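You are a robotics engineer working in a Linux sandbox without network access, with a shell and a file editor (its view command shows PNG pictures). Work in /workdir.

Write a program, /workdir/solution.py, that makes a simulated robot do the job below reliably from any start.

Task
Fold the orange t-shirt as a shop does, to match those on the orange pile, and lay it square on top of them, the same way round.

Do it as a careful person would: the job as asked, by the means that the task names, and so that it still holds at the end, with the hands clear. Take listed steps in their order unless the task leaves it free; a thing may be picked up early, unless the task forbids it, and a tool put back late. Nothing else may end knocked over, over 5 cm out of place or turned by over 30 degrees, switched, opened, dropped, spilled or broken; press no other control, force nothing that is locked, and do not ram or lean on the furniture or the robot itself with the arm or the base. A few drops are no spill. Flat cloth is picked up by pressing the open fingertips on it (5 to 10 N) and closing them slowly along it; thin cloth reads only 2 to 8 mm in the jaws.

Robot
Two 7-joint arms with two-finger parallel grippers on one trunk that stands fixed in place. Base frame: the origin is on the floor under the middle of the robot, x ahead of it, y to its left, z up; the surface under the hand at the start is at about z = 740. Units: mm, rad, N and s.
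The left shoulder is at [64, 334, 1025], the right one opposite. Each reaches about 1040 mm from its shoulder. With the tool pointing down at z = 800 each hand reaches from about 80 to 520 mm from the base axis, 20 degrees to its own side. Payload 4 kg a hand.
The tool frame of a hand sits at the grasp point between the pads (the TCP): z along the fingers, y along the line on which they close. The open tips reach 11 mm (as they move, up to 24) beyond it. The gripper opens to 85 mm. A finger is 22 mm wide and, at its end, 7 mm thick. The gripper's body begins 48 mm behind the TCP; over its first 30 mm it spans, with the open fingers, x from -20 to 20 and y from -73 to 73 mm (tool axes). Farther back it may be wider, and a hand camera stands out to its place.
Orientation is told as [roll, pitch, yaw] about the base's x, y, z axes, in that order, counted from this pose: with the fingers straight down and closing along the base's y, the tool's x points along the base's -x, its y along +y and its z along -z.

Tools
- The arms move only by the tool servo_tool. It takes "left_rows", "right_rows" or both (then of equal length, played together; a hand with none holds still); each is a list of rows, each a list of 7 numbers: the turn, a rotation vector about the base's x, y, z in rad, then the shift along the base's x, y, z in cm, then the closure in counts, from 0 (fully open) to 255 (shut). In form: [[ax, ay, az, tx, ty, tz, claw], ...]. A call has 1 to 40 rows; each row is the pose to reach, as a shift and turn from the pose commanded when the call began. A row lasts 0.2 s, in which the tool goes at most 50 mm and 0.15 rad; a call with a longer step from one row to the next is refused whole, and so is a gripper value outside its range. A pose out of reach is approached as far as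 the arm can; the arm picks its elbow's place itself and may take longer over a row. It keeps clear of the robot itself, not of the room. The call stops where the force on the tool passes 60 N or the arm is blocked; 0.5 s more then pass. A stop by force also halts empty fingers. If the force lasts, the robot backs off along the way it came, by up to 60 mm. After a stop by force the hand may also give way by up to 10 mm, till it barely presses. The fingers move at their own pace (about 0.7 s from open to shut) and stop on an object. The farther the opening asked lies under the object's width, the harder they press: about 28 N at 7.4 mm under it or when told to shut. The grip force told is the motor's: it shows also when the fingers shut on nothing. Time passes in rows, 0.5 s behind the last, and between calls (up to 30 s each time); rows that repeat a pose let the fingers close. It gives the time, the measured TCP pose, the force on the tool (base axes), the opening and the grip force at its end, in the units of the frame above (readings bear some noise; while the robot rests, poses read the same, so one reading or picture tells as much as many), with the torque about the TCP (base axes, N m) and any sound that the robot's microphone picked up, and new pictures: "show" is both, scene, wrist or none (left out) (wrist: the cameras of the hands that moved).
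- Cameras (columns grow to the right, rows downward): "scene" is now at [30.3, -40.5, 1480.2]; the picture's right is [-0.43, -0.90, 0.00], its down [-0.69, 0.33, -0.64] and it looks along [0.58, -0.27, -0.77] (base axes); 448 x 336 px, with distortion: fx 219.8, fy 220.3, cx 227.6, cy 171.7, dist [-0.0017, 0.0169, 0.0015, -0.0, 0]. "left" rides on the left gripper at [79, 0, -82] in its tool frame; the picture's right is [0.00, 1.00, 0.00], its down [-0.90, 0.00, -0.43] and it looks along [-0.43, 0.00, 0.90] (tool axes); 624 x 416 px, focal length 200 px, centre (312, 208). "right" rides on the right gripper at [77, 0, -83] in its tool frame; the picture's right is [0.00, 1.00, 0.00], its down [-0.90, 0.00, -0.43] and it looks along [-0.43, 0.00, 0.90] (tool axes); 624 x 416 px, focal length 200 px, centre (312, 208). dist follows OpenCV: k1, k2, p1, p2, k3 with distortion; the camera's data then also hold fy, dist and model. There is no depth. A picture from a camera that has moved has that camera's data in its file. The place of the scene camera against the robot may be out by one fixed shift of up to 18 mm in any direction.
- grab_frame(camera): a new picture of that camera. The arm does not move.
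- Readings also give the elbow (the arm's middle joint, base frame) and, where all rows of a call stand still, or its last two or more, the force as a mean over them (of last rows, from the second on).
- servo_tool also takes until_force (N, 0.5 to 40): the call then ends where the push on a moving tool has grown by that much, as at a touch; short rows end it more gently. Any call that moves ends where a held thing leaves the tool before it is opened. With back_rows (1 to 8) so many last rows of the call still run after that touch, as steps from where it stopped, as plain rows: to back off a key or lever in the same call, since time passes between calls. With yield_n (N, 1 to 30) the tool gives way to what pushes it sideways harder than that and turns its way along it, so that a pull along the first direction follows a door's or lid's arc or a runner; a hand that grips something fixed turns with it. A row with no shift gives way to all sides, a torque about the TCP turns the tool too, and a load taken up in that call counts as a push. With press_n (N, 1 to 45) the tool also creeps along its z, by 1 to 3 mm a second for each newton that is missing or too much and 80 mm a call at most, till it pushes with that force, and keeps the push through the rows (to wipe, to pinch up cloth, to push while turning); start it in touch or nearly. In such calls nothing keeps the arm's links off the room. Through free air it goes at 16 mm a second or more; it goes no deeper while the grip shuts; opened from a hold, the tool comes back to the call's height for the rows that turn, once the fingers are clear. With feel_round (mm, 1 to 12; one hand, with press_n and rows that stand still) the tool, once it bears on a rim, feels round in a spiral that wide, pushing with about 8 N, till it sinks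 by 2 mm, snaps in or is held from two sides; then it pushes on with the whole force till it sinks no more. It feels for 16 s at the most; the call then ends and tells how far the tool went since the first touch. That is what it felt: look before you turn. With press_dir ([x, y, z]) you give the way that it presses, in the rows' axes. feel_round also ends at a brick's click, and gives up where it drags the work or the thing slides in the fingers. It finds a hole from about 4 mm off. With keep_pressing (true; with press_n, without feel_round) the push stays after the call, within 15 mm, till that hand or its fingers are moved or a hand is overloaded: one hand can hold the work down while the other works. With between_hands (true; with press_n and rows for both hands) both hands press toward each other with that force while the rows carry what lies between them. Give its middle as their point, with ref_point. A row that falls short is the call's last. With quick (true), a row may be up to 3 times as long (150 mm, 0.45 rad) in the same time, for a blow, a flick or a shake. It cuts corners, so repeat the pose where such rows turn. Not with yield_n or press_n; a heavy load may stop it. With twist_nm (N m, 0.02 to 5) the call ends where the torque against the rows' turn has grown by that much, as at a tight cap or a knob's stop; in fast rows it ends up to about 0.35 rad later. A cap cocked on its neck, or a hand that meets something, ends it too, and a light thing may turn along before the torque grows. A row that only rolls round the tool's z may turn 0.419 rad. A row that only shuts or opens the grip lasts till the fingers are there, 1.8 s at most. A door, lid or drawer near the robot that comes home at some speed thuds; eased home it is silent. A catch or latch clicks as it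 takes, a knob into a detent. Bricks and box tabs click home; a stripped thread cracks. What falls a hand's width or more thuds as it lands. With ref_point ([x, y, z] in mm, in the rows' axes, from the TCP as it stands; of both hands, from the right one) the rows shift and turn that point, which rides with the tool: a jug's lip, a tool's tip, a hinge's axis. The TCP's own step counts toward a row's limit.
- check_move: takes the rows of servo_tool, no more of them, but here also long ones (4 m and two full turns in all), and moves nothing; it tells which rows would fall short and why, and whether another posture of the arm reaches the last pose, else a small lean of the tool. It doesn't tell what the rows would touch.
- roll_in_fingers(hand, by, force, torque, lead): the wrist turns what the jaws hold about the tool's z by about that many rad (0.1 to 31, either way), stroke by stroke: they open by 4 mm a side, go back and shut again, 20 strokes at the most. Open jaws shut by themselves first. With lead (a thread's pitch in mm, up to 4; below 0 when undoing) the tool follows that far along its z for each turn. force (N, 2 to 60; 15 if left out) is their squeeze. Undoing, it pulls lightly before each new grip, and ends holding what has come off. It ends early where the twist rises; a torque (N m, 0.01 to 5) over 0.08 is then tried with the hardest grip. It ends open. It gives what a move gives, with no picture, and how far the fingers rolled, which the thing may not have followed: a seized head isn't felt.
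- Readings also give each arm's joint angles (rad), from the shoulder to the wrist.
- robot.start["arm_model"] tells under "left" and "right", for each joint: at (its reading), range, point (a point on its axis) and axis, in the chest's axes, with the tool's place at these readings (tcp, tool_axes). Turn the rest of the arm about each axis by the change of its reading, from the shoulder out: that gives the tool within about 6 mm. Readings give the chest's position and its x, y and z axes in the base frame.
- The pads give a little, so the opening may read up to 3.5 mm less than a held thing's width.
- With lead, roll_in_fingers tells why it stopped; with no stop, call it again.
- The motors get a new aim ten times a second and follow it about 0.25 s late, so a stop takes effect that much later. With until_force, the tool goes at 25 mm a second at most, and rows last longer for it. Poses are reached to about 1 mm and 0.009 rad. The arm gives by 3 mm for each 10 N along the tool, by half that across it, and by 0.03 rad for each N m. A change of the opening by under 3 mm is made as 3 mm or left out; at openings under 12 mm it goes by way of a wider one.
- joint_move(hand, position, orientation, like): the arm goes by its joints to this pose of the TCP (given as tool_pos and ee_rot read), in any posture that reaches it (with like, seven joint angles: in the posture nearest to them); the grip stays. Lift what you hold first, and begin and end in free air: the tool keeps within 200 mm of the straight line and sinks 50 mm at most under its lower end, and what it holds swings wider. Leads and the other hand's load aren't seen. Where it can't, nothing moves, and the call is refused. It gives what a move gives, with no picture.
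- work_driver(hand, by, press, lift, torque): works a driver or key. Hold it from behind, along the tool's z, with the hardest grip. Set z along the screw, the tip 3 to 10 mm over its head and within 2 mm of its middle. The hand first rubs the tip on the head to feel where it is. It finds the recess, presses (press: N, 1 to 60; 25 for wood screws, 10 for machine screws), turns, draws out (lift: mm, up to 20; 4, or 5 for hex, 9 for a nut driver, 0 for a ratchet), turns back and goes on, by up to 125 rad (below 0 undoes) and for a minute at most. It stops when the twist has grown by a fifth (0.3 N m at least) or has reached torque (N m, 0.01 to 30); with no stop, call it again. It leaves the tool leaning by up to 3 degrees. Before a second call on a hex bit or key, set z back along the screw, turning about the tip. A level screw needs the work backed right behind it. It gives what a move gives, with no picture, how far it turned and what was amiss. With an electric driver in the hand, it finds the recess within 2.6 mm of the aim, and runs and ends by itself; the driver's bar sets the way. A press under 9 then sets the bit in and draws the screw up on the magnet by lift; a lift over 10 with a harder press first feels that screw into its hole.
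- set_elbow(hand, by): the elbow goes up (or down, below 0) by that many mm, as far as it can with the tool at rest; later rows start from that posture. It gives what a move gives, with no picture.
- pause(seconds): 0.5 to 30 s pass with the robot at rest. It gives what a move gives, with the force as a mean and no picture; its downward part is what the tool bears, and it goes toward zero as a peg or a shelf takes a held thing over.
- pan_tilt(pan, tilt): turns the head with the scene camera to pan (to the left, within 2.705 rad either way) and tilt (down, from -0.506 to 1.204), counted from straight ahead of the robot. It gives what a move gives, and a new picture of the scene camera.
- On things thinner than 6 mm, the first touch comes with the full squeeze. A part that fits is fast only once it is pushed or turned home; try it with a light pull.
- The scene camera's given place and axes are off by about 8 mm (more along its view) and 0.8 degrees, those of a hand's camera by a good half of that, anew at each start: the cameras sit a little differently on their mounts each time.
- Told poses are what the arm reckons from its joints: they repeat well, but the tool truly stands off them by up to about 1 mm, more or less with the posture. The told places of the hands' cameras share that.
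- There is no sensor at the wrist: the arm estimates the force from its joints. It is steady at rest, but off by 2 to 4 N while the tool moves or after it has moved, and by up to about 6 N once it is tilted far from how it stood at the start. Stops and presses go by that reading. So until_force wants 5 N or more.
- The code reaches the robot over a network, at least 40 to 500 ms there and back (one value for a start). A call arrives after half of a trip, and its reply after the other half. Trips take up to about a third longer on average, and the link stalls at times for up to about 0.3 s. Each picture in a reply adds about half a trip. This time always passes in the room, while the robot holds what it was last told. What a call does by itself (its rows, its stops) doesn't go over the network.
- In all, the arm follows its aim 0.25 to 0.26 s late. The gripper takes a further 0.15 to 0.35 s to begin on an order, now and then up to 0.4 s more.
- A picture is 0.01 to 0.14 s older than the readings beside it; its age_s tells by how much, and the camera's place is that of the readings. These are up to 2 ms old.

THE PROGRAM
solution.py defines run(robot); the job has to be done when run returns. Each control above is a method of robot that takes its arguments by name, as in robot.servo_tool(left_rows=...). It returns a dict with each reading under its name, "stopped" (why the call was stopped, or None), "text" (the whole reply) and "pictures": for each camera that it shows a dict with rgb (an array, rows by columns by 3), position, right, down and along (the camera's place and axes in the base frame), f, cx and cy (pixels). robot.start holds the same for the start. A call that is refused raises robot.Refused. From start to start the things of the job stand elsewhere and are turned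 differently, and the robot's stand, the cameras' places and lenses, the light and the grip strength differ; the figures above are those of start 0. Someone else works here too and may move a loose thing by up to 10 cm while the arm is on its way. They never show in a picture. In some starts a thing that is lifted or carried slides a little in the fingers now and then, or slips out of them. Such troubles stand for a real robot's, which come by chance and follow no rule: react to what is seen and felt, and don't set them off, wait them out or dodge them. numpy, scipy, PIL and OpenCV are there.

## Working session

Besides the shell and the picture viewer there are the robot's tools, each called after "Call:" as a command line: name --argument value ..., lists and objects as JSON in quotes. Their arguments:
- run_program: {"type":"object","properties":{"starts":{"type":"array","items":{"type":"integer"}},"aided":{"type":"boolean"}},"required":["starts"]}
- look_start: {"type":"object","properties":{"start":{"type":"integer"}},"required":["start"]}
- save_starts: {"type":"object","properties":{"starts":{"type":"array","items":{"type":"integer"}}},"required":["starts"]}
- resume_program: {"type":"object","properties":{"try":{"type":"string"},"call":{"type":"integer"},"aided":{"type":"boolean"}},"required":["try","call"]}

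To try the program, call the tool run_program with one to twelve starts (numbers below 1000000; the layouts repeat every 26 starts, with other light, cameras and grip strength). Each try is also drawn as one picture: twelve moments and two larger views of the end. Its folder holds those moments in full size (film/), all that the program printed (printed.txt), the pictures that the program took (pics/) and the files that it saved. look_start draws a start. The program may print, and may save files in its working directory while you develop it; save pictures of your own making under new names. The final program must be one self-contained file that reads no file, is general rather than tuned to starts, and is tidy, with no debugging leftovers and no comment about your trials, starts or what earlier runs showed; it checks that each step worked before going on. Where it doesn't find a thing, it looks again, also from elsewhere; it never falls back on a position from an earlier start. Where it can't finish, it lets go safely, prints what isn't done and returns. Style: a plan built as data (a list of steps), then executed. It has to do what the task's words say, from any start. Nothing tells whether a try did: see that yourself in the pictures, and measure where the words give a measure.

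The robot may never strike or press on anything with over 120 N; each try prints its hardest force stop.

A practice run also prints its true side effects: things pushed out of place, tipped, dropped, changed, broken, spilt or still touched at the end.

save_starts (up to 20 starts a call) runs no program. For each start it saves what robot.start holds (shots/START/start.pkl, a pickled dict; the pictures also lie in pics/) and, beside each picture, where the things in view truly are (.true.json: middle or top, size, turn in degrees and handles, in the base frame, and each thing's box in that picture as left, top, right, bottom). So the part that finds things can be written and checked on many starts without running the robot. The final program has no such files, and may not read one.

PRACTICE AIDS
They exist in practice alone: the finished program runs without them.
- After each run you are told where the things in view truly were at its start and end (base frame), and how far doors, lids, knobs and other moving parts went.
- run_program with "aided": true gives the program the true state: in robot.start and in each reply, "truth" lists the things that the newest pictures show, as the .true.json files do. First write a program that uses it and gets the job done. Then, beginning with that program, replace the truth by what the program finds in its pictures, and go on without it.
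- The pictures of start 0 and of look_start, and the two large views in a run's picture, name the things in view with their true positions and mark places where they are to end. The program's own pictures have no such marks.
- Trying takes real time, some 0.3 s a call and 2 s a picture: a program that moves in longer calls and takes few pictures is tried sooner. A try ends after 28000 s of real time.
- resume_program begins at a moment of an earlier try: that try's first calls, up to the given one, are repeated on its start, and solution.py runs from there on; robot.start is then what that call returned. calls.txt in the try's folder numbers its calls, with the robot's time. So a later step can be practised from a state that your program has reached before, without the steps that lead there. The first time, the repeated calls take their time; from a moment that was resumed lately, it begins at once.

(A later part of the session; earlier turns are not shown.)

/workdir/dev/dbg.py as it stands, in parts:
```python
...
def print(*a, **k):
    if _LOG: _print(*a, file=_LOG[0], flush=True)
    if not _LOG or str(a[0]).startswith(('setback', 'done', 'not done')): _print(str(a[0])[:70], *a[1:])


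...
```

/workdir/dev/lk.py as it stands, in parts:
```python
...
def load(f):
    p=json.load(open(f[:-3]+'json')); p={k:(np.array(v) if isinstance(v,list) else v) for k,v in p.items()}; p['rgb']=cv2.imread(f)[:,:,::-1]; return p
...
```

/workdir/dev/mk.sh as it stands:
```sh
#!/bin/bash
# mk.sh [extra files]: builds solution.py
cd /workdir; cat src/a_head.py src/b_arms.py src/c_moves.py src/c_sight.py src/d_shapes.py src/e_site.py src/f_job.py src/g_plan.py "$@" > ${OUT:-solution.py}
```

```bash
cd /workdir; cat src/c_sight.py src/d_shapes.py
```

```text
# ---------------------------------------------------------------- cameras

CAMERAS = ('left', 'right', 'scene')
MOUNT_PLAY = {'left': (5., .008), 'right': (5., .008), 'scene': (14., .015)}
TABLE_TINT = (.82, .84)
PIXEL = 2.5


class View:
    """A picture, white-balanced on the green table and sorted into cloth and table.

    `fixes` holds each camera's measured offset on its mount."""

    def __init__(self, name, picture, fixes):
        self.name, self.picture, self.fixes = name, picture, fixes
        self.rgb = picture['rgb'].astype(np.float32)
        r, g, b = cv2.split(cv2.GaussianBlur(self.rgb, (0, 0), .6) + 1)
        greenish = (g * g > 1.17 * r * b) & (g > .92 * r) & (g > 50)
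        if greenish.mean() > .04:
            r, b = (c * share / np.median((c / g)[greenish]) for c, share in zip((r, b), TABLE_TINT))
        self.cloth = ((r > 1.38 * g) & (r > 1.7 * b) & (r > 45)).astype(np.float32)
        self.table = ((g * g > 1.17 * r * b) & (g > 1.02 * r) & (g > 36)).astype(np.float32)

    def place(self, fix=None):
        """The camera's position and its axes (right, down, along) as rows."""
        fix = self.fixes[self.name] if fix is None else fix
        axes = np.array([self.picture[key] for key in ('right', 'down', 'along')])
        return self.picture['position'] + fix[:3] @ axes, Rotation.from_rotvec(fix[3:]).as_matrix() @ axes

    def lookup(self, points):
        """Column and row for each point of a level plane, and the pixels that fall on a square mm there."""
        (position, axes), p = self.place(), self.picture
        x, y, depth = np.moveaxis(((points - position) @ axes.T).astype(np.float32), -1, 0)
        ahead, depth = depth > 20, np.maximum(depth, 20)
        x, y = np.clip(x / depth, -3, 3), np.clip(y / depth, -3, 3)
        k1, k2, p1, p2, k3 = (float(k) for k in p.get('dist', [0.] * 5))
        r2 = x * x + y * y
        radial = 1 + r2 * (k1 + r2 * (k2 + r2 * k3))
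        columns = p['cx'] + p['f'] * (x * radial + 2 * p1 * x * y + p2 * (r2 + 2 * x * x))
        rows = p['cy'] + p.get('fy', p['f']) * (y * radial + p1 * (r2 + 2 * y * y) + 2 * p2 * x * y)
        density = p['f'] ** 2 * max(position[2] - points[0, 0, 2], 0.) / depth ** 3
        return np.where(ahead, columns, -9).astype(np.float32), rows.astype(np.float32), density.astype(np.float32)

    def from_above(self, points, *layers):
        columns, rows, density = self.lookup(points)
        return [density] + [cv2.remap(layer, columns, rows, cv2.INTER_LINEAR) for layer in layers]


def level_grid(low, high, height, step=PIXEL):
    x, y = np.meshgrid(*(np.arange(a, b, step) for a, b in zip(low, high)), indexing='ij')
    return np.stack([x, y, np.full_like(x, TABLE_Z + height)], -1)


def disc(radius):
    return cv2.getStructuringElement(cv2.MORPH_ELLIPSE, (2 * radius + 1,) * 2)


def grain(view, grid, kind):
    """The fine pattern of the table or the cloth as seen from above, and where there is one."""
    region = cv2.erode(cv2.morphologyEx(kind, cv2.MORPH_CLOSE, disc(2)), disc(2))
    density, grey, seen = view.from_above(grid, np.log(view.rgb.mean(-1) + 5), region)
    seen = ((seen > .99) & (density > .015)).astype(np.float32)
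    fine, coarse = (cv2.GaussianBlur(grey * seen, (0, 0), s) / (cv2.GaussianBlur(seen, (0, 0), s) + 1e-4) for s in (1.3, 7))
    return (fine - coarse) * seen, seen


def matches(first, second, size=48, search=12):
    """Pairs of grid places at which two patterns show the same patch."""
    (a, seen_a), (b, seen_b), pairs = first, second, []
    for i in range(search, a.shape[0] - size - search, 30):
        for j in range(search, a.shape[1] - size - search, 30):
            if (seen_a * seen_b)[i:i + size, j:j + size].mean() < .85 if seen_a[i + size // 2, j + size // 2] else True:
                continue
            fit = cv2.matchTemplate(b[i - search:i + size + search, j - search:j + size + search],
                                    a[i:i + size, j:j + size], cv2.TM_CCOEFF_NORMED)
            k, m = np.unravel_index(np.argmax(fit), fit.shape)
            if fit[k, m] > .55 and 0 < k < 2 * search and 0 < m < 2 * search:
                fine = [(p[2] - p[0]) / (2 * (2 * p[1] - p[0] - p[2]) + 1e-9) for p in (fit[k - 1:k + 2, m], fit[k, m - 1:m + 2])]
                middle = vec(i, j) + (size - 1) / 2
                pairs.append((middle, middle + vec(k, m) - search + fine))
    return np.array(pairs)


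def calibrate(views, fixes, low, high, step=3.):
    """Finds how each camera sits on its mount, so that all views of the table's pattern agree."""
    grid = level_grid(low, high, 0., step)
    patterns = [grain(view, grid, view.table) for view in views]
    sightings = []
    for (a, first), (b, second) in itertools.combinations(zip(views, patterns), 2):
        pairs = matches(first, second)
        if len(pairs):
            spots = [np.column_stack([low + step * pairs[:, k], np.full(len(pairs), TABLE_Z)]) for k in (0, 1)]
            sightings.append([(view, (spot - view.place()[0]) @ view.place()[1].T) for view, spot in zip((a, b), spots)])
    play = np.repeat([MOUNT_PLAY[name] for name in CAMERAS], 3)

    def errors(scaled):
        trial = dict(zip(CAMERAS, (scaled * play).reshape(3, 6)))

        def landing(view, rays):
            position, axes = view.place(trial[view.name])
            rays = rays @ axes
            return position[:2] + rays[:, :2] * (TABLE_Z - position[2]) / rays[:, 2:]
        return np.concatenate([scaled] + [(landing(*a) - landing(*b)).ravel() / 2 for a, b in sightings])
    start = np.concatenate([fixes[name] for name in CAMERAS]) / play
    fixes.update(zip(CAMERAS, (optimize.least_squares(errors, start, loss='soft_l1').x * play).reshape(3, 6)))


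class TopView:
    """What several views together show of the table: cloth, bare table, or neither where all are blocked.

    A place counts as cloth only if it looks so at each of `heights`, which leaves out the sides of thick things."""

    def __init__(self, views, low, high, heights=(3.,), ignore=None):
        self.low, self.views = vec(*low), views
        grids = [level_grid(low, high, height) for height in heights]
        self.grid = grids[0]
        cloth, table = np.zeros((2,) + self.grid.shape[:2], np.float32)
        for view in views:
            weights, sees_cloth, sees_table = np.stack([view.from_above(grid, view.cloth, view.table) for grid in grids], 1)
            weight = np.minimum(weights[0], .4)
            if ignore is not None:
                sees_cloth *= ~self.shadow(view.place()[0], ignore)
            cloth += weight * sees_cloth.min(0)
            table += weight * sees_table.max(0)
        cloth, table = (cv2.GaussianBlur(votes, (0, 0), 1.) for votes in (cloth, table))
        self.cloth = (cloth > 1.3 * table) & (cloth > .002)
        self.table = ~self.cloth & (table > .002)

    def shadow(self, eye, corners):
        """The part of the table that a convex body hides from an eye."""
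        drop = np.minimum(corners[:, 2:] - eye[2], -30.)
        spots = eye[:2] + (corners[:, :2] - eye[:2]) * (self.grid[0, 0, 2] - eye[2]) / drop
        mask = np.zeros(self.grid.shape[:2], np.uint8)
        cv2.fillConvexPoly(mask, cv2.convexHull(np.round((spots - self.low) / PIXEL)[:, ::-1].astype(np.int32)), 1)
        return mask > 0

    def seen(self, points):
        """Whether each place was in sight of a camera."""
        return ndimage.map_coordinates(self.cloth | self.table, ((points - self.low) / PIXEL).T, order=0)

    def table_bounds(self):
        """The near right and the far left corner of as much of the table as is seen."""
        labels, count = ndimage.label(cv2.morphologyEx((self.table | self.cloth).astype(np.uint8), cv2.MORPH_OPEN, disc(6)))
        top = labels == 1 + np.argmax(ndimage.sum(self.table, labels, range(1, count + 1)))
        top &= self.table
        spans = [np.flatnonzero(top.sum(axis) * PIXEL > 120) for axis in (1, 0)]
        return [self.low + PIXEL * vec(spans[0][end], spans[1][end]) for end in (0, -1)]

    def pieces(self, least=6000.):
        """The separate patches of cloth on the table, largest first."""
        solid = cv2.morphologyEx(self.cloth.astype(np.uint8), cv2.MORPH_OPEN, disc(1))
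        near_table = cv2.dilate(self.table.astype(np.uint8), disc(3)) > 0
        found = []
        for contour in cv2.findContours(solid, cv2.RETR_EXTERNAL, cv2.CHAIN_APPROX_NONE)[0]:
            cells = contour[:, 0, ::-1]
            clear = near_table[cells[:, 0], cells[:, 1]]
            if cv2.contourArea(contour) * PIXEL ** 2 > least and clear.mean() > .25:
                found.append(Piece(self.low + PIXEL * cells, clear))
        return sorted(found, key=lambda piece: -piece.area)
# ---------------------------------------------------------------- shapes

@dataclass
class Frame:
    """A shirt's own axes on the table: u runs toward the collar, v across it, `skew` off square where the cloth is sheared."""
    origin: np.ndarray
    angle: float
    skew: float = 0.

    @property
    def axes(self):
        return np.array([toward(self.angle), toward(self.angle + 90 + self.skew)])

    def place(self, uv):
        return self.origin + np.asarray(uv, float) @ self.axes

    def moved(self, uv, turn=0.):
        return Frame(self.place(uv), self.angle + turn, self.skew)

    def local(self, xy):
        return (np.asarray(xy, float)[..., :2] - self.origin) @ np.linalg.inv(self.axes)


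@dataclass
class Corner:
    point: np.ndarray
    out: np.ndarray
    turn: float


class Piece:
    """The outline of a patch of cloth, counterclockwise in steps of 5 mm. `clear` marks where bare table borders it."""

    def __init__(self, points, clear):
        signed = cv2.contourArea(points.astype(np.float32), True)
        if signed < 0:
            points, clear = points[::-1], clear[::-1]
        points = ndimage.gaussian_filter1d(points, 1., axis=0, mode='wrap')
        way = np.concatenate([[0.], np.cumsum(np.linalg.norm(np.diff(points, axis=0), axis=1))])
        picks = np.minimum(np.searchsorted(way, np.arange(0., way[-1], 5.)), len(points) - 1)
        along = np.roll(points, -3, 0) - np.roll(points, 3, 0)
        self.normals = (along[:, ::-1] * vec(1, -1) / np.maximum(np.linalg.norm(along, axis=1), 1e-6)[:, None])[picks]
        self.points, self.clear = points[picks] + self.normals * PIXEL / 2, clear[picks]
        self.area = abs(signed) + way[-1] * PIXEL / 2
        moments = cv2.moments(self.points.astype(np.float32))
        self.centre = vec(moments['m10'], moments['m01']) / moments['m00']

    @property
    def edge(self):
        return self.points[self.clear]

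    def corners(self, arm=9, least=40.):
        """Places where the outline turns outward by that many degrees or more."""
        before, after = self.points - np.roll(self.points, arm, 0), np.roll(self.points, -arm, 0) - self.points
        turns = wrap(np.degrees(np.arctan2(after[:, 1], after[:, 0]) - np.arctan2(before[:, 1], before[:, 0])))
        peaks = (turns >= ndimage.maximum_filter1d(turns, 2 * arm + 1, mode='wrap')) & (turns > least)
        return [Corner(self.points[i], unit(unit(before[i]) - unit(after[i])), turns[i]) for i in np.flatnonzero(peaks)]

    def distance(self, points):
        return np.linalg.norm(self.points - np.asarray(points)[..., None, :], axis=-1).min(-1)

    def corner_at(self, point, arm=9):
        """The outline's nearest place to a point, with the way out of the cloth there."""
        i = int(np.argmin(np.linalg.norm(self.points - point, axis=1)))
        return Corner(self.points[i], unit(np.take(self.normals, range(i - arm, i + arm + 1), 0, mode='wrap').sum(0)), 0.)

    def farthest(self, way):
        return self.corner_at(self.points[np.argmax(self.points @ way)])


def border(pieces, frame, axis, sign, span):
    """Where the straight edge that faces along a frame's axis lies, at both ends of a span along that edge."""
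    uv = frame.local(np.vstack([piece.edge[sign * piece.normals[piece.clear] @ frame.axes[axis] > .8] for piece in pieces]))
    uv = uv[(uv[:, 1 - axis] > span[0]) & (uv[:, 1 - axis] < span[1])]
    if len(uv) < 10 or np.ptp(uv[:, 1 - axis]) < .35 * (span[1] - span[0]):
        raise Mishap('an edge of the shirt is not where it should be')
    slope, offset = stats.theilslopes(uv[:, axis], uv[:, 1 - axis], method='joint')[:2]
    return offset + slope * vec(*span)


class Pattern:
    """A known outline that can be laid over the edges seen."""
    STEP, MARGIN = 2., 160.

    def __init__(self, polygon):
        self.polygon = np.array(polygon, float)
        self.area = cv2.contourArea(self.polygon.astype(np.float32))
        self.middle = (self.polygon.min(0) + self.polygon.max(0)) / 2
        self.low = self.polygon.min(0) - self.MARGIN
        inside = np.zeros(((self.polygon.max(0) + self.MARGIN - self.low) / self.STEP).astype(int), np.uint8)
        cv2.fillPoly(inside, [np.round((self.polygon - self.low) / self.STEP)[:, ::-1].astype(np.int32)], 1)
        self.field = self.STEP * (ndimage.distance_transform_edt(1 - inside) - ndimage.distance_transform_edt(inside))

    def beyond(self, uv, order=1):
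        """How far points lie outside the outline; below zero inside."""
        return ndimage.map_coordinates(self.field, np.moveaxis((uv - self.low) / self.STEP, -1, 0), order=order, mode='nearest')

    def agreement(self, uv, blur, strict, order=1):
        beyond = self.beyond(uv, order)
        return np.mean(np.exp(-(beyond / blur) ** 2) - strict * np.clip((beyond - blur) / 30, 0, 2), -1)

    def fit(self, edge, guess, turn, shift, loose=False):
        """The frame, within that turn and shift of a guess, in which most edge points lie on the outline, and their share.

        `loose` cloth may be sheared, and points outside the outline count against it, since folds only take cloth away."""
        def frame(pose):
            axes = Frame(np.zeros(2), *pose[2:])
            return replace(axes, origin=pose[:2] - axes.place(self.middle))

        def misfit(pose, blur):
            return (frame(pose).skew / 60) ** 2 - self.agreement(frame(pose).local(edge), blur, loose)
        few = edge[::max(1, len(edge) // 110)]
        offsets = np.arange(-shift, shift + 1, max(shift / 9, 10.))
        middles = guess.place(self.middle) + np.stack(np.meshgrid(offsets, offsets), -1).reshape(-1, 2)
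        seeds = []
        for angle in guess.angle + np.arange(-turn, turn + 1, 5.):
            tries = []
            for shape in [(angle, -10.), (angle, 0.), (angle, 10.)] if loose else [(angle,)]:
                scores = self.agreement(Frame(np.zeros(2), *shape).local(few - middles[:, None]) + self.middle, 22., loose, 0)
                tries.append((scores.max(), np.append(middles[np.argmax(scores)], shape)))
            seeds.append(max(tries, key=lambda seed: seed[0]))
        peaks = ndimage.maximum_filter1d([score for score, _ in seeds], 5)
        seeds = sorted((seed for seed, peak in zip(seeds, peaks) if seed[0] >= peak), key=lambda seed: -seed[0])
        results = []
        for _, pose in seeds[:5]:
            steps = np.vstack([np.zeros(len(pose)), np.diag([8., 8., 2., 3.][:len(pose)])])
            for blur in (16., 8.):
                result = optimize.minimize(misfit, pose, (blur,), 'Nelder-Mead',
                                           options={'initial_simplex': pose + steps, 'xatol': .3, 'fatol': 1e-3})
                pose = result.x
            results.append((-result.fun, pose))
        score, pose = max(results, key=lambda result: result[0])
        return frame(pose), float(score)


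def mirrored(half):
    return Pattern(half + [(u, -v) for u, v in half[::-1]])


HALF_SHIRT = [(0, 253), (392, 249), (376, 297), (478, 362), (557, 295), (602, 205), (650, 90), (668, 75), (649, 40)]
SHIRT = mirrored(HALF_SHIRT)
FOLDED = mirrored([(-182, 105), (-173, 143), (152, 143), (172, 92), (184, 72), (170, 40)])
SHIRT_LENGTH, NECK_U, PRINT_U, HALF_HEM = 668., 649., 462., 253.
HALF_LENGTH, HALF_WIDTH, PILE_HEIGHT = 186., 143., 39.


def patches(views, frame, low, high, height):
    """Each view's shading (log of red) and cloth mask over a rectangle of a frame."""
    uv = level_grid(low, high, height)
    grid = np.dstack([frame.place(uv[..., :2]), uv[..., 2]])
    return [view.from_above(grid, np.log(view.rgb[..., 0] + 5), view.cloth)[1:] for view in views]


def shows_print(views, chest, height=3.):
    """Whether a line of print lies across a frame near its origin: short dark strokes, which a crease does not have."""
    for shade, cloth in patches(views, chest, (-110, -150), (110, 150), height):
        shade = ndimage.gaussian_filter(shade, (1.2, .6))
        strokes = np.minimum(*(ndimage.grey_closing(shade, size) - shade for size in ((1, 7), (15, 1))))
        strokes = ndimage.uniform_filter(strokes * (ndimage.minimum_filter(cloth, 7) > .9), (9, 20))
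        line = ndimage.maximum_filter1d(strokes, 5, 0)
        if np.min([np.roll(line, shift, 1) for shift in (-22, 0, 22)], 0)[8:-8, 32:-32].max() > .022:
            return True
    return False


def neckline(views, frame, height):
    """How strongly the dark arc of a collar shows at the forward end of a folded shirt."""
    depths = []
    for shade, cloth in patches(views, frame, (50, -45), (150, 45), height):
        if cloth.mean() > .97:
            profile = ndimage.gaussian_filter1d(shade.mean(1), 1.5)
            depths.append((ndimage.grey_closing(profile, 19) - profile).max())
    return float(np.mean(depths)) if depths else 0.


def find_collar(view, frame, height, step=1.25):
    """Where in a frame the neck of a folded shirt lies, going by the curved seam of its collar, and how clearly it shows."""
    low = vec(20, -170)
    uv = level_grid(low, (230, 170), height, step)
    _, shade, cloth = view.from_above(np.dstack([frame.place(uv[..., :2]), uv[..., 2]]), np.log(view.rgb[..., :2].sum(-1) + 5), view.cloth)
    inner = ndimage.minimum_filter(cloth, 7) > .9
    along, mixed, across = (ndimage.gaussian_filter(shade, 1.6, order) * inner for order in ((2, 0), (1, 1), (0, 2)))
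    cap = 3 * np.median(np.abs(along + across)[inner]) if inner.any() else 1.
    necks = level_grid((115, -80), (210, 80), 0., step)[..., :2]
    shapes, scores = list(itertools.product((78., 88.), (72., 80.), (-.1, 0., .1))), 0.
    for angle in np.radians(np.linspace(-75, 75, 31)):
        c, s = math.cos(angle), math.sin(angle)
        ridge = ndimage.maximum_filter(np.clip((along * c * c - 2 * mixed * c * s + across * s * s) / cap, -1, 2), 3)
        seams = np.array([necks + (-10 - depth * c, width * s * (1 - .12 * c) - tilt * depth * c) for depth, width, tilt in shapes])
        scores = scores + ndimage.map_coordinates(ridge, np.moveaxis((seams - low) / step, -1, 0), order=0) / 31
    best = np.unravel_index(np.argmax(scores), scores.shape)
    return necks[best[1:]], float(scores[best])


def spine(edge, frame, far):
    """The frame from the middle of the hem to the middle of the neck, their distance and how well the collar fits.

    It goes by the near side and by the collar up to v = `far`, since a shirt is seldom laid without some skew."""
    u, v = frame.local(edge).T
    collar, side = edge[(u > 590) & (v > -170) & (v < far)], v[(u > 20) & (u < 200) & (v < -170)]
    if len(collar) < 20 or len(side) < 15:
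        raise Mishap('the collar and the hem are not both in sight')
    hem = frame.place((0, np.median(side) + HALF_HEM))
    fitted, score = SHIRT.fit(collar, frame, 5, 45)
    neck = fitted.place((NECK_U, 0))
    return Frame(hem, bearing(neck - hem)), norm(neck - hem), score


def fullness(top, piece, frame, side):
    """The share of one half of the shirt's outline, from hem to collar, that lies where the pattern has it."""
    path = np.array([(0, 60)] + HALF_SHIRT[:-2], float) * (1, side)
    spots = frame.place(np.vstack([np.linspace(a, b, int(norm(b - a) / 15), endpoint=False) for a, b in zip(path, path[1:])]))
    seen = top.seen(spots)
    return float(np.sum(seen & (piece.distance(spots) < 20)) / max(seen.sum(), .6 * len(spots)))
```

```bash
cd /workdir; cat src/e_site.py; cat dev/tv.py; cat dev/go.sh; cat dev/dbg.py; ls runs | tail -30
```

```text
# ---------------------------------------------------------------- the place of work

ROOM = vec(100, -1400), vec(1300, 1500)
FINGER_HALF, PILE_GIVE = 11., 4.


class Site:
    """The robot at its table: what it has seen there, and how it looks, picks grips and slides the pile."""

    def __init__(self, robot):
        self.robot, self.arms = robot, Arms(robot)
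        self.fixes = {name: np.zeros(6) for name in CAMERAS}
        self.low, self.high = ROOM
        self.views = []
        self.middle = 0.
        self.pile = self.home = None
        self.pile_height = PILE_HEIGHT

    def keep(self, reading):
        self.views = [View(name, picture, self.fixes) for name, picture in reading['pictures'].items()]
        return self.views

    def lookout(self, x, y):
        """An aim from which a hand's camera sees the table, clear of the wall beyond its right end."""
        return Aim(above((max(x, 470.) if self.arms.cramped(y) else x, max(y, self.low[1] - 60)), 400), 0., vec(20, 0), gap=OPEN)

    def look(self, *legs, x=540., left=None, right=None):
        """Plays the legs, then lifts the hands to where their cameras see the work, and keeps the pictures."""
        ys = {LEFT: self.middle + 280 if left is None else left, RIGHT: self.middle - 280 if right is None else right}
        rise = {hand: replace(aim, tip=above(aim.tip, 200), firm=False) for hand, aim in self.arms.aim.items()
                if aim.tip[2] < TABLE_Z + 150 and not any(hand in leg for leg in legs)}
        self.keep(self.arms.move(*legs, *([rise] if rise else []), {hand: self.lookout(x, y) for hand, y in ys.items()},
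                                 {'rows': 1}, show='both', slack=200.))
        self.arms.settle()

    def look_at_pile(self, *legs):
        x, y = self.pile.origin
        self.look(*legs, x=max(x - 80, 380.), left=max(y + 420, 100.), right=min(y + 60, max(y - 60, -800.)))

    def cloth(self, heights=(3.,)):
        """The top view of the table without the pile, and the patches of cloth in it, largest first."""
        box = self.pile.place([(a * (HALF_LENGTH + 10), b * (HALF_WIDTH + 14)) for a in (-1, 1) for b in (-1, 1)])
        corners = np.array([above(xy, height) for xy in box for height in (0, PILE_HEIGHT)])
        top = TopView(self.views, self.low - 60, self.high + 60, heights, corners)
        pieces = top.pieces()
        if not pieces:
            raise Mishap('the shirt is not in sight')
        return top, pieces

    def find_pile(self, near=None):
        """Measures the pile anew round where it is expected; tells whether it was seen."""
        near = near or self.pile
        for piece in TopView(self.views, near.origin - 400, near.origin + 400, (8., self.pile_height - 5)).pieces(50000.):
            if len(piece.edge) > 150 and norm(piece.centre - near.origin) < 190:
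                frame, score = FOLDED.fit(piece.edge, Frame(piece.centre, near.angle), 35, 30)
                if score > .4:
                    self.pile = frame
                    return True
        return False

    def on_pile(self, point, margin=0.):
        return bool(np.all(np.abs(self.pile.local(point)) < vec(HALF_LENGTH, HALF_WIDTH) + margin))

    def grip(self, point, out, gap, skew=45.):
        """A pinch that sweeps in from about `out`, by ways on which both fingers stand on the same level."""
        point = np.clip(point, self.low + 12, self.high - 12)
        raised, outs = self.on_pile(point), []

        def level(spot):
            if raised:
                return self.on_pile(spot, -8.)
            return np.all(spot > self.low + 4) and np.all(spot < self.high - 4) and not self.on_pile(spot, 24.)
        for turn in np.linspace(-skew, skew, 2 * round(skew / 22) + 1):
            way = toward(bearing(out) + turn)
            blocked = not (level(point - 6 * way) and level(point + (gap + 6) * way))
            outs.append((bearing(way), (turn / 50) ** 2 + 200 * blocked))
        return Grip(point, outs, gap, PILE_HEIGHT * raised)

    def corner_grip(self, corner, depth, **options):
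        return self.grip(corner.point - depth * corner.out, corner.out, depth + 18, **options)

    def slide_path(self, hand, side, offset, goal, others=None):
        """The cost and the aims of keeping a hand's open fingers along one side of the pile on its way.

        Both tips stay down at the table, to catch the lowest shirt. `others` are the other hand's aims at the same moments."""
        turn, paths = wrap(goal.angle - self.pile.angle), []
        tilts, sways = (grid.ravel() for grid in np.meshgrid(np.arange(-28., 21., 2.), np.arange(-4., 5., 2.)))
        for quarter in (90, -90):
            aims, cost = [], float(quarter > 0)
            for k, share in enumerate(np.linspace(0, 1, 7)):
                frame = Frame(self.pile.origin + share * (goal.origin - self.pile.origin), self.pile.angle + share * turn)
                yaw, leans = frame.angle - quarter * side, np.column_stack([sways, -side * tilts]) @ frame.axes
                tip, axes = above(frame.place((offset, side * (HALF_WIDTH + FINGER_HALF - PILE_GIVE))), .5), tool_axes(yaw, leans)
                costs = 40 * strain(hand, tip, axes) + ((tilts - 10) / 15) ** 2 + (sways / 3) ** 2
                if share in (0, 1):
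                    costs += 40 * strain(hand, tip + np.append(side * 40 * frame.axes[1], 70), axes)
                if others:
                    other = others[k]
                    costs += 10 * crowding(skeleton(hand, tip, axes), skeleton(OTHER[hand], other.tip, tool_axes(other.yaw, other.lean)))
                best = int(np.argmin(costs))
                tilt, sway = np.sin(np.radians([tilts[best], sways[best]]))
                tip += np.append(side * frame.axes[1] * 30 * max(-tilt, 0), FINGER_HALF * abs(tilt) + 46 * abs(sway))
                aims.append(Aim(tip, yaw, leans[best], True, OPEN))
                cost += costs[best] / 4
            twists = [wrap(aim.yaw - heading(hand, aim.tip)) for aim in aims]
            paths.append((cost + 1000 * (np.abs(np.diff(twists)).max() > 180), aims))
        return min(paths, key=lambda path: path[0])

    def slide_pile(self, goal, sides, offsets):
        """Slides the pile to a frame with the open fingers of one hand behind it, or of both hands at its two sides."""
        arms, choices = self.arms, []
        for offset in offsets:
            costs, paths = {}, {}
            for hand in list(sides) * len(sides):
                costs[hand], paths[hand] = self.slide_path(hand, sides[hand], offset, goal, paths.get(OTHER[hand]))
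            choices.append((sum(costs.values()), paths))
        paths = min(choices, key=lambda choice: choice[0])[1]

        def beside(end, frame, off, up):
            return {hand: replace(paths[hand][end], tip=paths[hand][end].tip + np.append(side * off * frame.axes[1], up), firm=up < 100)
                    for hand, side in sides.items()}
        for off in (26, 52):
            arms.move(beside(0, self.pile, off + 4, 220), beside(0, self.pile, off, 85), slack=60.)
            arms.settle()
            arms.move({'speed': 200, **beside(0, self.pile, off, 60)})
            if not arms.move({'speed': 60, **beside(0, self.pile, off, 3)}, until_force=14.)['stopped']:
                break
        else:
            raise Mishap('the fingers met something beside the pile')
        self.pile, start = goal, self.pile
        arms.move({'speed': 60, **beside(0, start, 0, 0)}, {'speed': 130, **paths}, {'rows': 1}, slack=40.)
        self.look_at_pile({'speed': 120, **beside(-1, goal, 26, 2)}, beside(-1, goal, 30, 150))
        if not self.find_pile():
            raise Mishap('the pile is not where it was slid')

    def side_toward(self, way):
        return 1. if self.pile.axes[1] @ way > 0 else -1.

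    def push_pile(self, goal):
        """Pushes the pile sideways with whichever hand does it more easily."""
        side = self.side_toward(self.pile.origin - goal.origin)
        ys = [frame.origin[1] + side * HALF_WIDTH for frame in (self.pile, goal)]
        hand = min(HANDS if min(ys) - 330 > self.low[1] - 60 else [RIGHT], key=lambda h: self.slide_path(h, side, 0., goal)[0])
        other = OTHER[hand]
        y = max(SIDE[other] * y for y in ys) + 430
        if SIDE[other] * self.arms.tip(other)[1] < y:
            self.arms.move({other: self.lookout(420, SIDE[other] * min(y, 800.))}, slack=200.)
        self.slide_pile(goal, {hand: side}, (-25., -5.))

    def carry_pile(self, goal):
        """Turns and shifts the pile between both hands."""
        side = self.side_toward(Y - X)
        self.slide_pile(goal, {LEFT: side, RIGHT: -side}, (0., 25., 50.))

    def let_go(self):
        """Lays down what is held, over the middle of the work, and lifts the hands clear."""
        arms = self.arms
        try:
            if arms.holding and max(arms.tip(hand)[2] for hand in arms.holding) > TABLE_Z + 110:
                arms.move({hand: Aim(above((560, self.middle + SIDE[hand] * (200 if hand in arms.holding else 420)),
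                                           60 if hand in arms.holding else 380), gap=None if hand in arms.holding else OPEN)
                           for hand in HANDS}, slack=300.)
        except (Mishap, self.robot.Refused):
            pass
        arms.holding = set()
        arms.move({'rows': 3, **{hand: Aim(gap=max(arms.aim[hand].gap, 40.)) for hand in HANDS}})
        self.look()
"""tv.py run [calls...]: montage of top views at looks."""
import sys,pickle,glob,cv2,numpy as np,os,re
sys.path.insert(0,'/workdir/dev')
from rep import *
os.system('OUT=/tmp/sol.py /workdir/dev/mk.sh'); m=module('/tmp/sol.py')
def fixes(run):
    f=sorted(glob.glob(f'/workdir/runs/{run}/state_*.pkl'),key=lambda p:int(re.findall(r'(\d+)\.pkl',p)[0]))
    return pickle.load(open(f[-1],'rb'))[1]['job']['fixes']
def names(run):
    return {int(l[:3]):l[17:44].strip() for l in open(f'/workdir/runs/{run}/log.txt') if re.match(r' *\d+ \[',l) and l[:3].strip().isdigit()}
def views(run,r,fx=None):
    fx=fx or fixes(run); return [m.View(c,p,fx) for c,p in full(r)['pictures'].items()]
def top(run,k,R=None,low=None,size=(800,1000),text=None,h=3.):
    R=R or records(run); r=[x for x in R if x[0]==k][0][3]; T=shirt(r); V=views(run,r)
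    c=np.array(T['centre'][:2]) if T and 'centre' in T else np.array([650,100.])
    low=np.array(low if low is not None else (250,c[1]-size[1]/2)); t=m.TopView(V,low,low+size,(h,))
    items=[('ring',np.array(T['own_corners'])[:2],(255,0,0)),('ring',np.array(T['own_corners'])[2:],(0,255,255)),('ring',np.array(T['neck']),(255,0,255))] if T else []
    nxt=[x for x in R if k<x[0]<k+6 and x[1]=='servo_tool' and 'refused' not in x[3] and min(x[3]['left_finger_gap'],x[3]['right_finger_gap'])<10]
    if nxt:
        items+=[('ring',np.array(nxt[0][3][h_+'_tool_pos']),(255,255,255)) for h_ in('left','right') if nxt[0][3][h_+'_finger_gap']<10]
    return label(draw(t,items),text or f'{run[4:]} #{k}')
def looks(run):
    N=names(run); return [k for k,n in N.items() if n in('open_out/look','finish_flap/look','fold_length/look')]
def sheet(ims,cols,path='/tmp/m.png'):
    h=max(i.shape[0] for i in ims); w=max(i.shape[1] for i in ims); S=np.zeros((h*-(-len(ims)//cols),w*cols,3),'u1')
    for n,i in enumerate(ims): S[n//cols*h:n//cols*h+i.shape[0],n%cols*w:n%cols*w+i.shape[1]]=i
    cv2.imwrite(path,S)
def job_at(run,k,R=None):
    """A Job as it stood at call k (pile and table from the last saved state before it)."""
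    R=R or records(run); fs=sorted((int(re.findall(r'(\d+)\.pkl',p)[0]),p) for p in glob.glob(f'/workdir/runs/{run}/state_*.pkl'))
    st=pickle.load(open([p for n,p in fs if n<=k][-1],'rb'))[1]
    def rich(v):
        if isinstance(v,tuple) and len(v)==3 and isinstance(v[0],str) and v[0]=='@':
            o=object.__new__(getattr(m,v[1])); o.__dict__.update(rich(v[2])); return o
        return {a:rich(b) for a,b in v.items()} if isinstance(v,dict) else v
    r=[x for x in R if x[0]==k][0][3]
    class Rb: start=full(r); Refused=Refused
    j=m.Job(Rb); j.__dict__.update(rich(st)['job']); j.keep(Rb.start); j.truth=shirt(r); return j
if __name__=='__main__':
    ims=[]
    for a in sys.argv[1:]:
        run,_,ks=a.partition(':'); R=records(run)
        ims+=[top(run,k,R) for k in ([int(x) for x in ks.split(',')] if ks else looks(run))]
    sheet(ims,4 if len(ims)<=16 else 5)
#!/bin/bash
# go.sh limit_seconds [python lines...]: builds a logging solution.py
cd /workdir; L=$1; shift
{ echo "_UNTIL = ($(( $(date +%s) + L )), $L)"; for a in "$@"; do echo "$a"; done; } > /tmp/opts.py
dev/mk.sh dev/dbg.py /tmp/opts.py; python -c "import ast;ast.parse(open('solution.py').read())"; date


# ---- development logging
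import pickle as _pk, sys as _sys, time as _time, os as _os
_T0 = _time.time()
_print, _LOG = print, []


def print(*a, **k):
    if _LOG: _print(*a, file=_LOG[0], flush=True)
    if not _LOG or str(a[0]).startswith(('setback', 'done', 'not done')): _print(str(a[0])[:70], *a[1:])


_RESUME = None
_STOP = None
_UNTIL = None


def _where():
    f, names = _sys._getframe(2), []
    while f:
        names.append(f.f_code.co_name)
        f = f.f_back
    skip = ('play', 'move', 'succeeds', 'execute', 'run', '<module>', 'call', '_logged', '_run', 'inner', 'keep')
    return '/'.join([n for n in names if n not in skip][:2][::-1])


class _Log:
    def __init__(self, robot, first=0):
        self._robot, self.Refused, self.start, self.count = robot, robot.Refused, robot.start, first
        self._file = open('replies.pkl', 'wb') if not hasattr(type(robot), 'offline') else None
        if self._file: _LOG.append(open('log.txt', 'w'))
        self._save('start', {}, robot.start, True)

    def _save(self, name, kw, r, rgb=False):
        if self._file:
            r = dict(r)
            r['pictures'] = {c: {k: (cv2.imencode('.png', v)[1] if k == 'rgb' else v) for k, v in p.items()} for c, p in (r.get('pictures') or {}).items()}
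            _pk.dump((self.count, name, kw, r), self._file); self._file.flush()

    def __getattr__(self, name):
        def call(**kw):
            if _UNTIL and self._file and _time.time() > (_UNTIL[0] if abs(_time.time() - _UNTIL[0]) < 30000 else _T0 + _UNTIL[1]): raise _Done
            self.count += 1
            try:
                r = getattr(self._robot, name)(**kw)
            except self.Refused as e:
                print('  REFUSED', self.count, name, _where(), e)
                self._save(name, kw, {'refused': str(e)})
                raise
            self._save(name, kw, r)
            hands = [h for h in HANDS if h + '_rows' in kw or kw.get('hand') == h]
            print('%3d [%4.0f|%5.1f] %-26s' % (self.count, _time.time() - _T0, r['time'], _where()[-26:]), name[:9] if name != 'servo_tool' else '',
                  *['%s%s F%.0f g%.1f' % (h[0], np.round(r[h + '_tool_pos']).astype(int).tolist(), norm(r[h + '_force']), r[h + '_finger_gap']) for h in hands],
                  ('STOP ' + str(r['stopped'])[:90]) if r['stopped'] else '', 'pic' if r.get('pictures') else '')
            for line in r['text'].split('\n'):
                if 'out of reach' in line: print('      SHORT', line[:200])
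            for t in r.get('truth') or []:
                if 'neck' in t and r.get('pictures') and not t.get('name', '').startswith('folded'):
                    print('      T', np.array(t['own_corners']).astype(int).tolist(), 'neck', np.array(t['neck']).astype(int).tolist(), 'open', t['lies_open'], 'top', t['top_z'])
            return r
        return call


def _fmt(v):
    if isinstance(v, Frame): return 'Fr(%.0f,%.0f,%.1f)' % (*v.origin, v.angle)
    if isinstance(v, (float, np.floating)): return '%.3g' % v
    if isinstance(v, np.ndarray): return str(np.round(v).astype(int).tolist())
    if isinstance(v, Hold): return 'Hold(collar %s merit %.0f last=%s span %.0f %s)' % (v.collar, v.merit, bool(v.last), v.span, [h[0] + _fmt(g.point) for h, g in v.grips.items()])
    if isinstance(v, Piece): return 'Piece(%.2f %s)' % (v.area / SHIRT.area, _fmt(v.centre))
    if isinstance(v, (tuple, list)): return '(' + ' '.join(map(_fmt, v)) + ')'
    return str(v)


def _trace(owner, name):
    f = getattr(owner, name) if owner else globals()[name]
    def inner(*a, **k):
        r = f(*a, **k)
        print('      .', name, _fmt(r), _fmt(a[0].pile) if name == 'find_pile' else '')
        return r
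    setattr(owner, name, inner) if owner else globals().__setitem__(name, inner)


for _o, _n in ((Pattern, 'fit'), (None, 'shows_print'), (None, 'spine'), (None, 'fullness'), (None, 'neckline'), (Job, 'choose_hold'), (Job, 'hang'), (Site, 'find_pile'), (Job, 'straight'), (None, 'border'), (None, 'find_collar'), (Job, 'overhang')):
    _trace(_o, _n)


def _state(job):
    d = {k: v for k, v in job.__dict__.items() if k not in ('robot', 'arms', 'views')}
    def plain(v):
        if isinstance(v, (Frame, Aim, Piece)): return ('@', type(v).__name__, plain(v.__dict__))
        if isinstance(v, dict): return {k: plain(x) for k, x in v.items()}
        return v
    return plain({'job': d, 'aim': job.arms.aim, 'holding': job.arms.holding})


def _restore(job, state):
    def rich(v):
        if isinstance(v, tuple) and len(v) == 3 and isinstance(v[0], str) and v[0] == '@':
            o = object.__new__(globals()[v[1]]); o.__dict__.update(rich(v[2])); return o
        if isinstance(v, dict): return {k: rich(x) for k, x in v.items()}
        return v
    s = rich(state); job.__dict__.update(s['job']); job.arms.aim = s['aim']; job.arms.holding = s['holding']


class _Done(BaseException): pass


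def _wrap_step(i, step):
    do = step.do
    def inner(job):
        print('== step', i, step.goal, 'after call', job.robot.count)
        if _STOP is not None and i >= _STOP: raise _Done
        if job.robot._file: _pk.dump((i, _state(job)), open('state_%d.pkl' % job.robot.count, 'wb'))
        do(job)
    step.do = inner


for _i, _s in enumerate(PLAN): _wrap_step(_i, _s)
_execute = execute


def execute(job, index=0):
    if _RESUME:
        import base64, zlib
        index, state = _pk.loads(zlib.decompress(base64.b64decode(_RESUME[1])))
        _restore(job, state)
        if job.robot.start.get('pictures'): job.keep(job.robot.start)
    try:
        return _execute(job, index)
    finally:
        if job.robot._file: _pk.dump((99, _state(job)), open('state_%d.pkl' % job.robot.count, 'wb'))


_run = run


def run(robot):
    try:
        _run(_Log(robot, _RESUME[0] if _RESUME else 0))
    except _Done:
        pass
028_start29
028_start30
028_start43
028_start46
028_start5
028_start9
029_start10
029_start18
029_start22
029_start23
029_start24
029_start26
029_start33
029_start34
029_start38
029_start39
029_start42
029_start45
030_start104
030_start105
030_start106
030_start107
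030_start108
030_start109
030_start110
030_start111
030_start112
030_start113
030_start114
030_start115
```

```bash
cd /workdir; for s in 108 114 115 107; do echo "=== $s"; grep -E "== step|setback|choose_hold|hang " runs/030_start$s/log.txt | grep -v "^ *[0-9]* \[" | cut -c1-130 | awk '{printf "%s\n",$0}' | head -60; done
```

```text
=== 108
== step 0 find the table, the pile and the shirt after call 0
== step 1 make room on the table after call 4
== step 2 lay the shirt out face down after call 15
      . choose_hold None 
setback: the left hand has no cloth in it
== step 2 lay the shirt out face down after call 22
      . choose_hold None 
      . hang 739 
      . choose_hold None 
      . hang 660 
      . choose_hold Hold(collar -90.0 merit 0 last=False span 590 ['l[886, 790]', 'r[749, 231]']) 
      . choose_hold None 
      . hang 692 
      . choose_hold Hold(collar 90.0 merit 10 last=False span 572 ['r[880, 119]', 'l[445, 467]']) 
      . choose_hold Hold(collar 0.0 merit 30 last=False span 446 ['l[481, 183]', 'r[871, 152]']) 
setback: the right hand has no cloth in it
== step 2 lay the shirt out face down after call 95
      . choose_hold None 
      . hang 649 
      . choose_hold Hold(collar 0.0 merit 30 last=False span 463 ['l[911, 115]', 'r[532, 263]']) 
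      . choose_hold Hold(collar -90.0 merit 7 last=False span 555 ['l[304, 262]', 'r[809, 265]']) 
      . choose_hold Hold(collar None merit 0 last=False span 454 ['l[536, 681]', 'r[457, 290]']) 
      . choose_hold Hold(collar -90.0 merit 9 last=False span 555 ['l[524, 711]', 'r[554, 182]']) 
      . choose_hold Hold(collar -90.0 merit 10 last=False span 555 ['l[493, 654]', 'r[611, 140]']) 
      . choose_hold Hold(collar -90.0 merit 10 last=False span 555 ['l[496, 662]', 'r[621, 149]']) 
setback: the right hand fell short of its place
== step 1 make room on the table after call 177
== step 2 lay the shirt out face down after call 178
      . choose_hold None 
      . hang 584 
      . choose_hold Hold(collar 90.0 merit 12 last=False span 555 ['r[862, 121]', 'l[636, 601]']) 
=== 114
== step 0 find the table, the pile and the shirt after call 0
== step 1 make room on the table after call 4
== step 2 lay the shirt out face down after call 5
      . choose_hold None 
      . hang 682 
      . choose_hold Hold(collar -90.0 merit 8 last=False span 555 ['l[899, 476]', 'r[559, 118]']) 
      . choose_hold Hold(collar -90.0 merit 10 last=True span 529 ['l[523, 395]', 'r[450, -66]']) 
== step 3 fold in the far side after call 27
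== step 4 fold in the near sleeve after call 30
== step 5 fold in the near side after call 34
setback: the shoulders are folded in too far
setback: the near corner of the hem is not in sight
== step 1 make room on the table after call 42
== step 2 lay the shirt out face down after call 43
      . choose_hold Hold(collar -90.0 merit 7 last=False span 563 ['l[451, 392]', 'r[437, -156]']) 
      . choose_hold Hold(collar -90.0 merit 12 last=False span 569 ['l[654, 412]', 'r[584, -137]']) 
      . choose_hold Hold(collar -90.0 merit 10 last=False span 555 ['l[503, 412]', 'r[481, -122]']) 
      . choose_hold Hold(collar -90.0 merit 11 last=True span 555 ['l[474, 374]', 'r[497, -154]']) 
== step 3 fold in the far side after call 68
setback: the shirt does not lie flat
setback: the shirt is no longer in the hands
== step 1 make room on the table after call 73
== step 2 lay the shirt out face down after call 74
      . choose_hold Hold(collar -90.0 merit 11 last=False span 563 ['l[481, 389]', 'r[545, -154]']) 
      . hang 677 
      . choose_hold Hold(collar -90.0 merit 0 last=False span 571 ['l[879, 469]', 'r[598, -11]']) 
      . choose_hold Hold(collar -90.0 merit 7 last=False span 518 ['l[497, 348]', 'r[515, -109]']) 
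      . choose_hold Hold(collar -90.0 merit 10 last=False span 555 ['l[505, 394]', 'r[571, -126]']) 
      . choose_hold Hold(collar -90.0 merit 9 last=False span 555 ['l[479, 334]', 'r[608, -166]']) 
      . choose_hold Hold(collar -90.0 merit 9 last=False span 555 ['l[487, 363]', 'r[601, -147]']) 
      . choose_hold Hold(collar -90.0 merit 9 last=False span 555 ['l[485, 331]', 'r[662, -168]']) 
      . hang 641 
      . choose_hold Hold(collar -90.0 merit 10 last=False span 555 ['l[512, 313]', 'r[708, -179]']) 
      . choose_hold Hold(collar -90.0 merit 12 last=False span 555 ['l[478, 398]', 'r[485, -122]']) 
      . choose_hold Hold(collar -90.0 merit 11 last=True span 555 ['l[490, 372]', 'r[532, -156]']) 
== step 3 fold in the far side after call 143
setback: the shirt does not lie flat
setback: the shirt is no longer in the hands
== step 1 make room on the table after call 148
== step 2 lay the shirt out face down after call 149
      . choose_hold Hold(collar -90.0 merit 10 last=False span 555 ['l[487, 396]', 'r[529, -140]']) 
=== 115
== step 0 find the table, the pile and the shirt after call 0
== step 1 make room on the table after call 4
== step 2 lay the shirt out face down after call 14
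      . choose_hold None 
      . hang 733 
      . choose_hold Hold(collar -90.0 merit 9 last=False span 555 ['l[578, 463]', 'r[841, 2]']) 
      . choose_hold Hold(collar -90.0 merit 11 last=False span 555 ['l[544, 606]', 'r[434, 78]']) 
      . choose_hold Hold(collar -90.0 merit 14 last=True span 556 ['l[500, 545]', 'r[485, 4]']) 
== step 3 fold in the far side after call 43
== step 4 fold in the near sleeve after call 47
== step 5 fold in the near side after call 51
== step 6 fold the collar half over after call 58
setback: the folded shirt is not the size of those on the pile
setback: the sides are not folded in straight
== step 1 make room on the table after call 65
== step 2 lay the shirt out face down after call 66
      . choose_hold None 
      . hang 642 
      . choose_hold Hold(collar 90.0 merit 0 last=False span 495 ['r[884, -20]', 'l[606, 316]']) 
      . choose_hold Hold(collar None merit 0 last=False span 465 ['l[311, 375]', 'r[524, 25]']) 
      . choose_hold Hold(collar 0.0 merit 30 last=False span 454 ['l[489, -33]', 'r[883, 33]']) 
      . choose_hold Hold(collar -90.0 merit 4 last=False span 557 ['l[326, 84]', 'r[867, 60]']) 
      . choose_hold Hold(collar -90.0 merit 12 last=False span 555 ['l[526, 607]', 'r[412, 98]']) 
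      . choose_hold Hold(collar -90.0 merit 14 last=True span 555 ['l[545, 591]', 'r[447, 61]']) 
== step 3 fold in the far side after call 113
== step 4 fold in the near sleeve after call 117
== step 5 fold in the near side after call 121
== step 6 fold the collar half over after call 127
== step 7 set the pile in line with the shirt after call 133
== step 8 draw the shirt onto the pile after call 157
      . overhang [19, 12] 
== step 9 bring its collar to the middle after call 165
      . overhang [11, 5] 
== step 10 put the pile back after call 173
=== 107
== step 0 find the table, the pile and the shirt after call 0
== step 1 make room on the table after call 4
== step 2 lay the shirt out face down after call 5
      . choose_hold None 
      . hang 719 
      . choose_hold Hold(collar -90.0 merit 10 last=False span 555 ['l[943, 524]', 'r[664, 65]']) 
      . choose_hold None 
      . hang 629 
      . choose_hold Hold(collar -90.0 merit 12 last=False span 570 ['l[584, 324]', 'r[805, -185]']) 
      . choose_hold Hold(collar -90.0 merit 14 last=True span 555 ['l[522, 410]', 'r[511, -124]']) 
== step 3 fold in the far side after call 43
== step 4 fold in the near sleeve after call 46
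== step 5 fold in the near side after call 50
== step 6 fold the collar half over after call 56
== step 7 set the pile in line with the shirt after call 61
== step 8 draw the shirt onto the pile after call 75
      . overhang [4, 14] 
== step 9 bring its collar to the middle after call 80
      . overhang [4, 14] 
== step 10 put the pile back after call 83
```

```bash
cd /workdir; python dev/tv.py 030_start108; python -c "
import cv2;i=cv2.imread('/tmp/m.png');print(i.shape)"
```

```text
(1280, 1600, 3)
```

View /tmp/m.png

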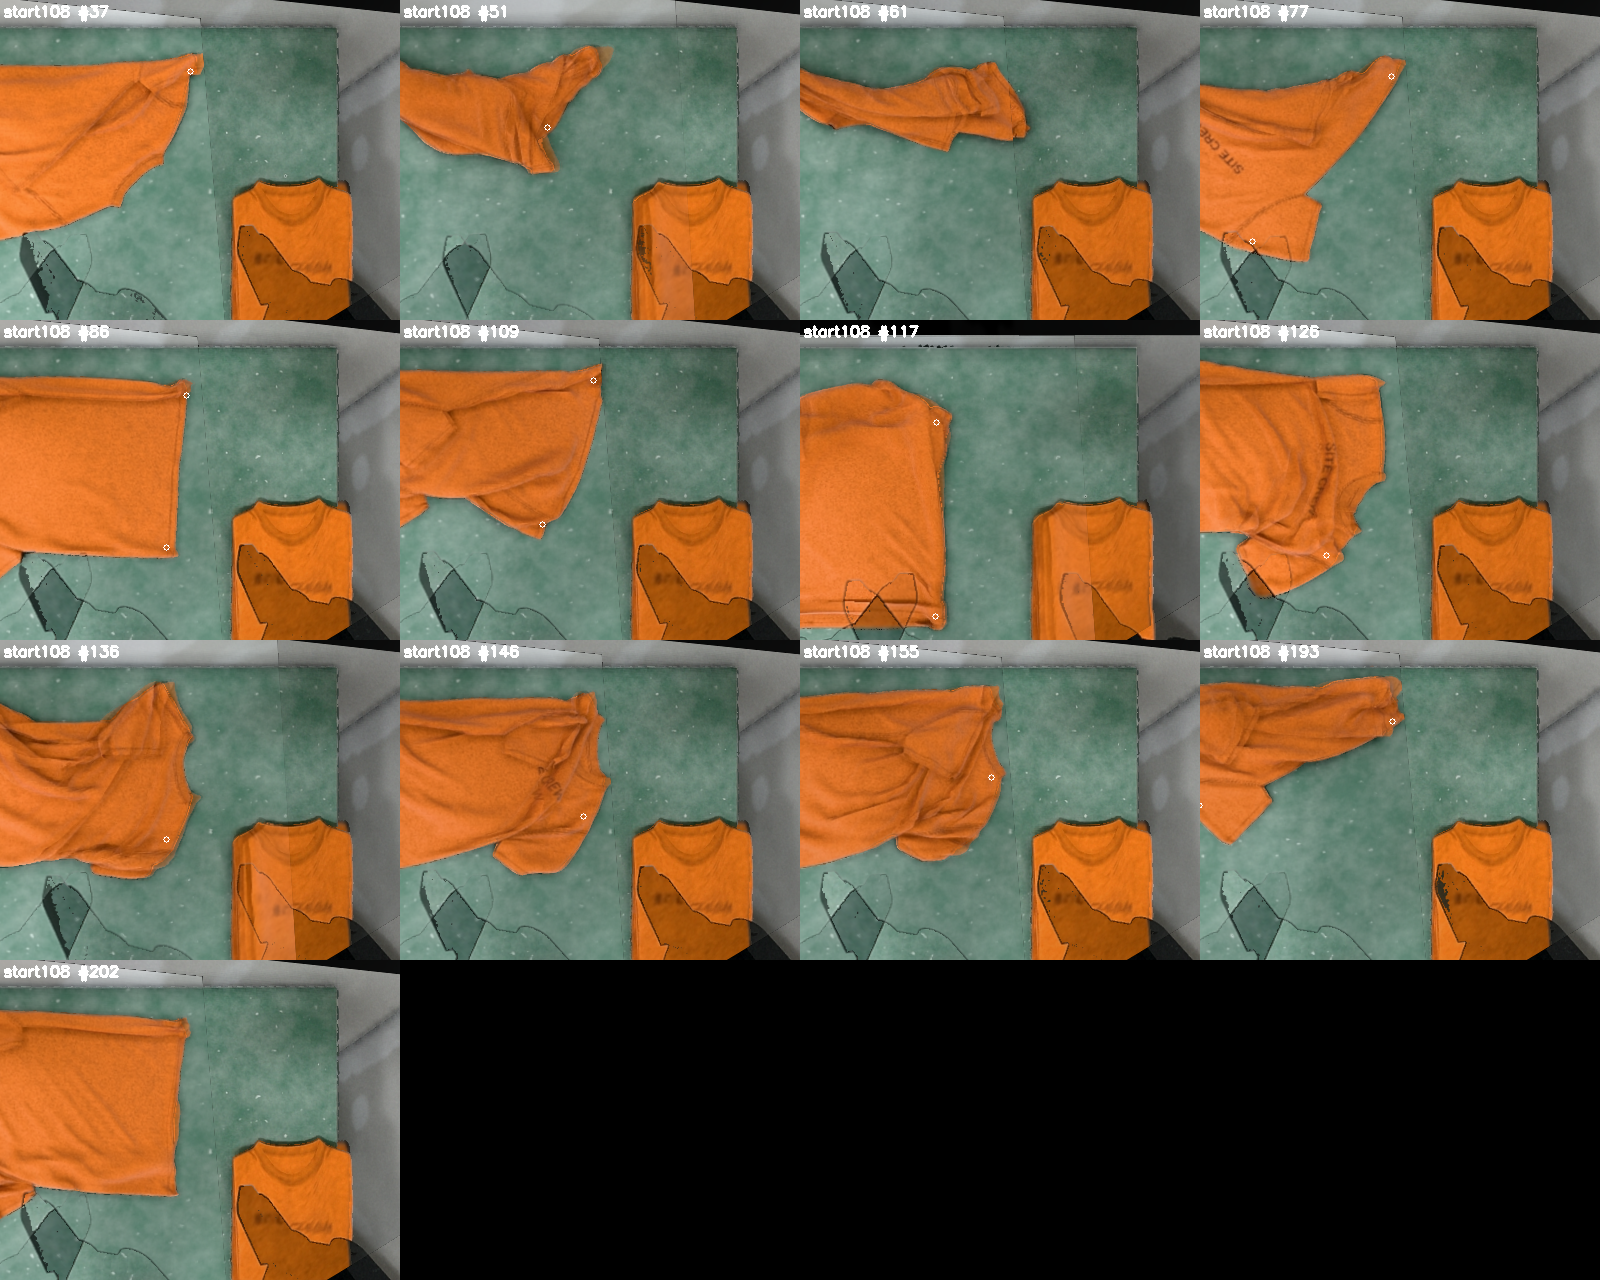

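```bash
cd /workdir; python - <<'E'
s=open('dev/tv.py').read()
s=s.replace("else np.array([650,100.])","else np.array([650,mid(run)])")
s=s.replace("def names(run):","""def mid(run):
    f=sorted(glob.glob(f'/workdir/runs/{run}/state_*.pkl'),key=lambda p:int(re.findall(r'(\\d+)\\.pkl',p)[0]))
    return pickle.load(open(f[-1],'rb'))[1]['job']['middle']+30
def names(run):""")
open('dev/tv.py','w').write(s)
E
python dev/tv.py 030_start108
```

```text
(no output)
```

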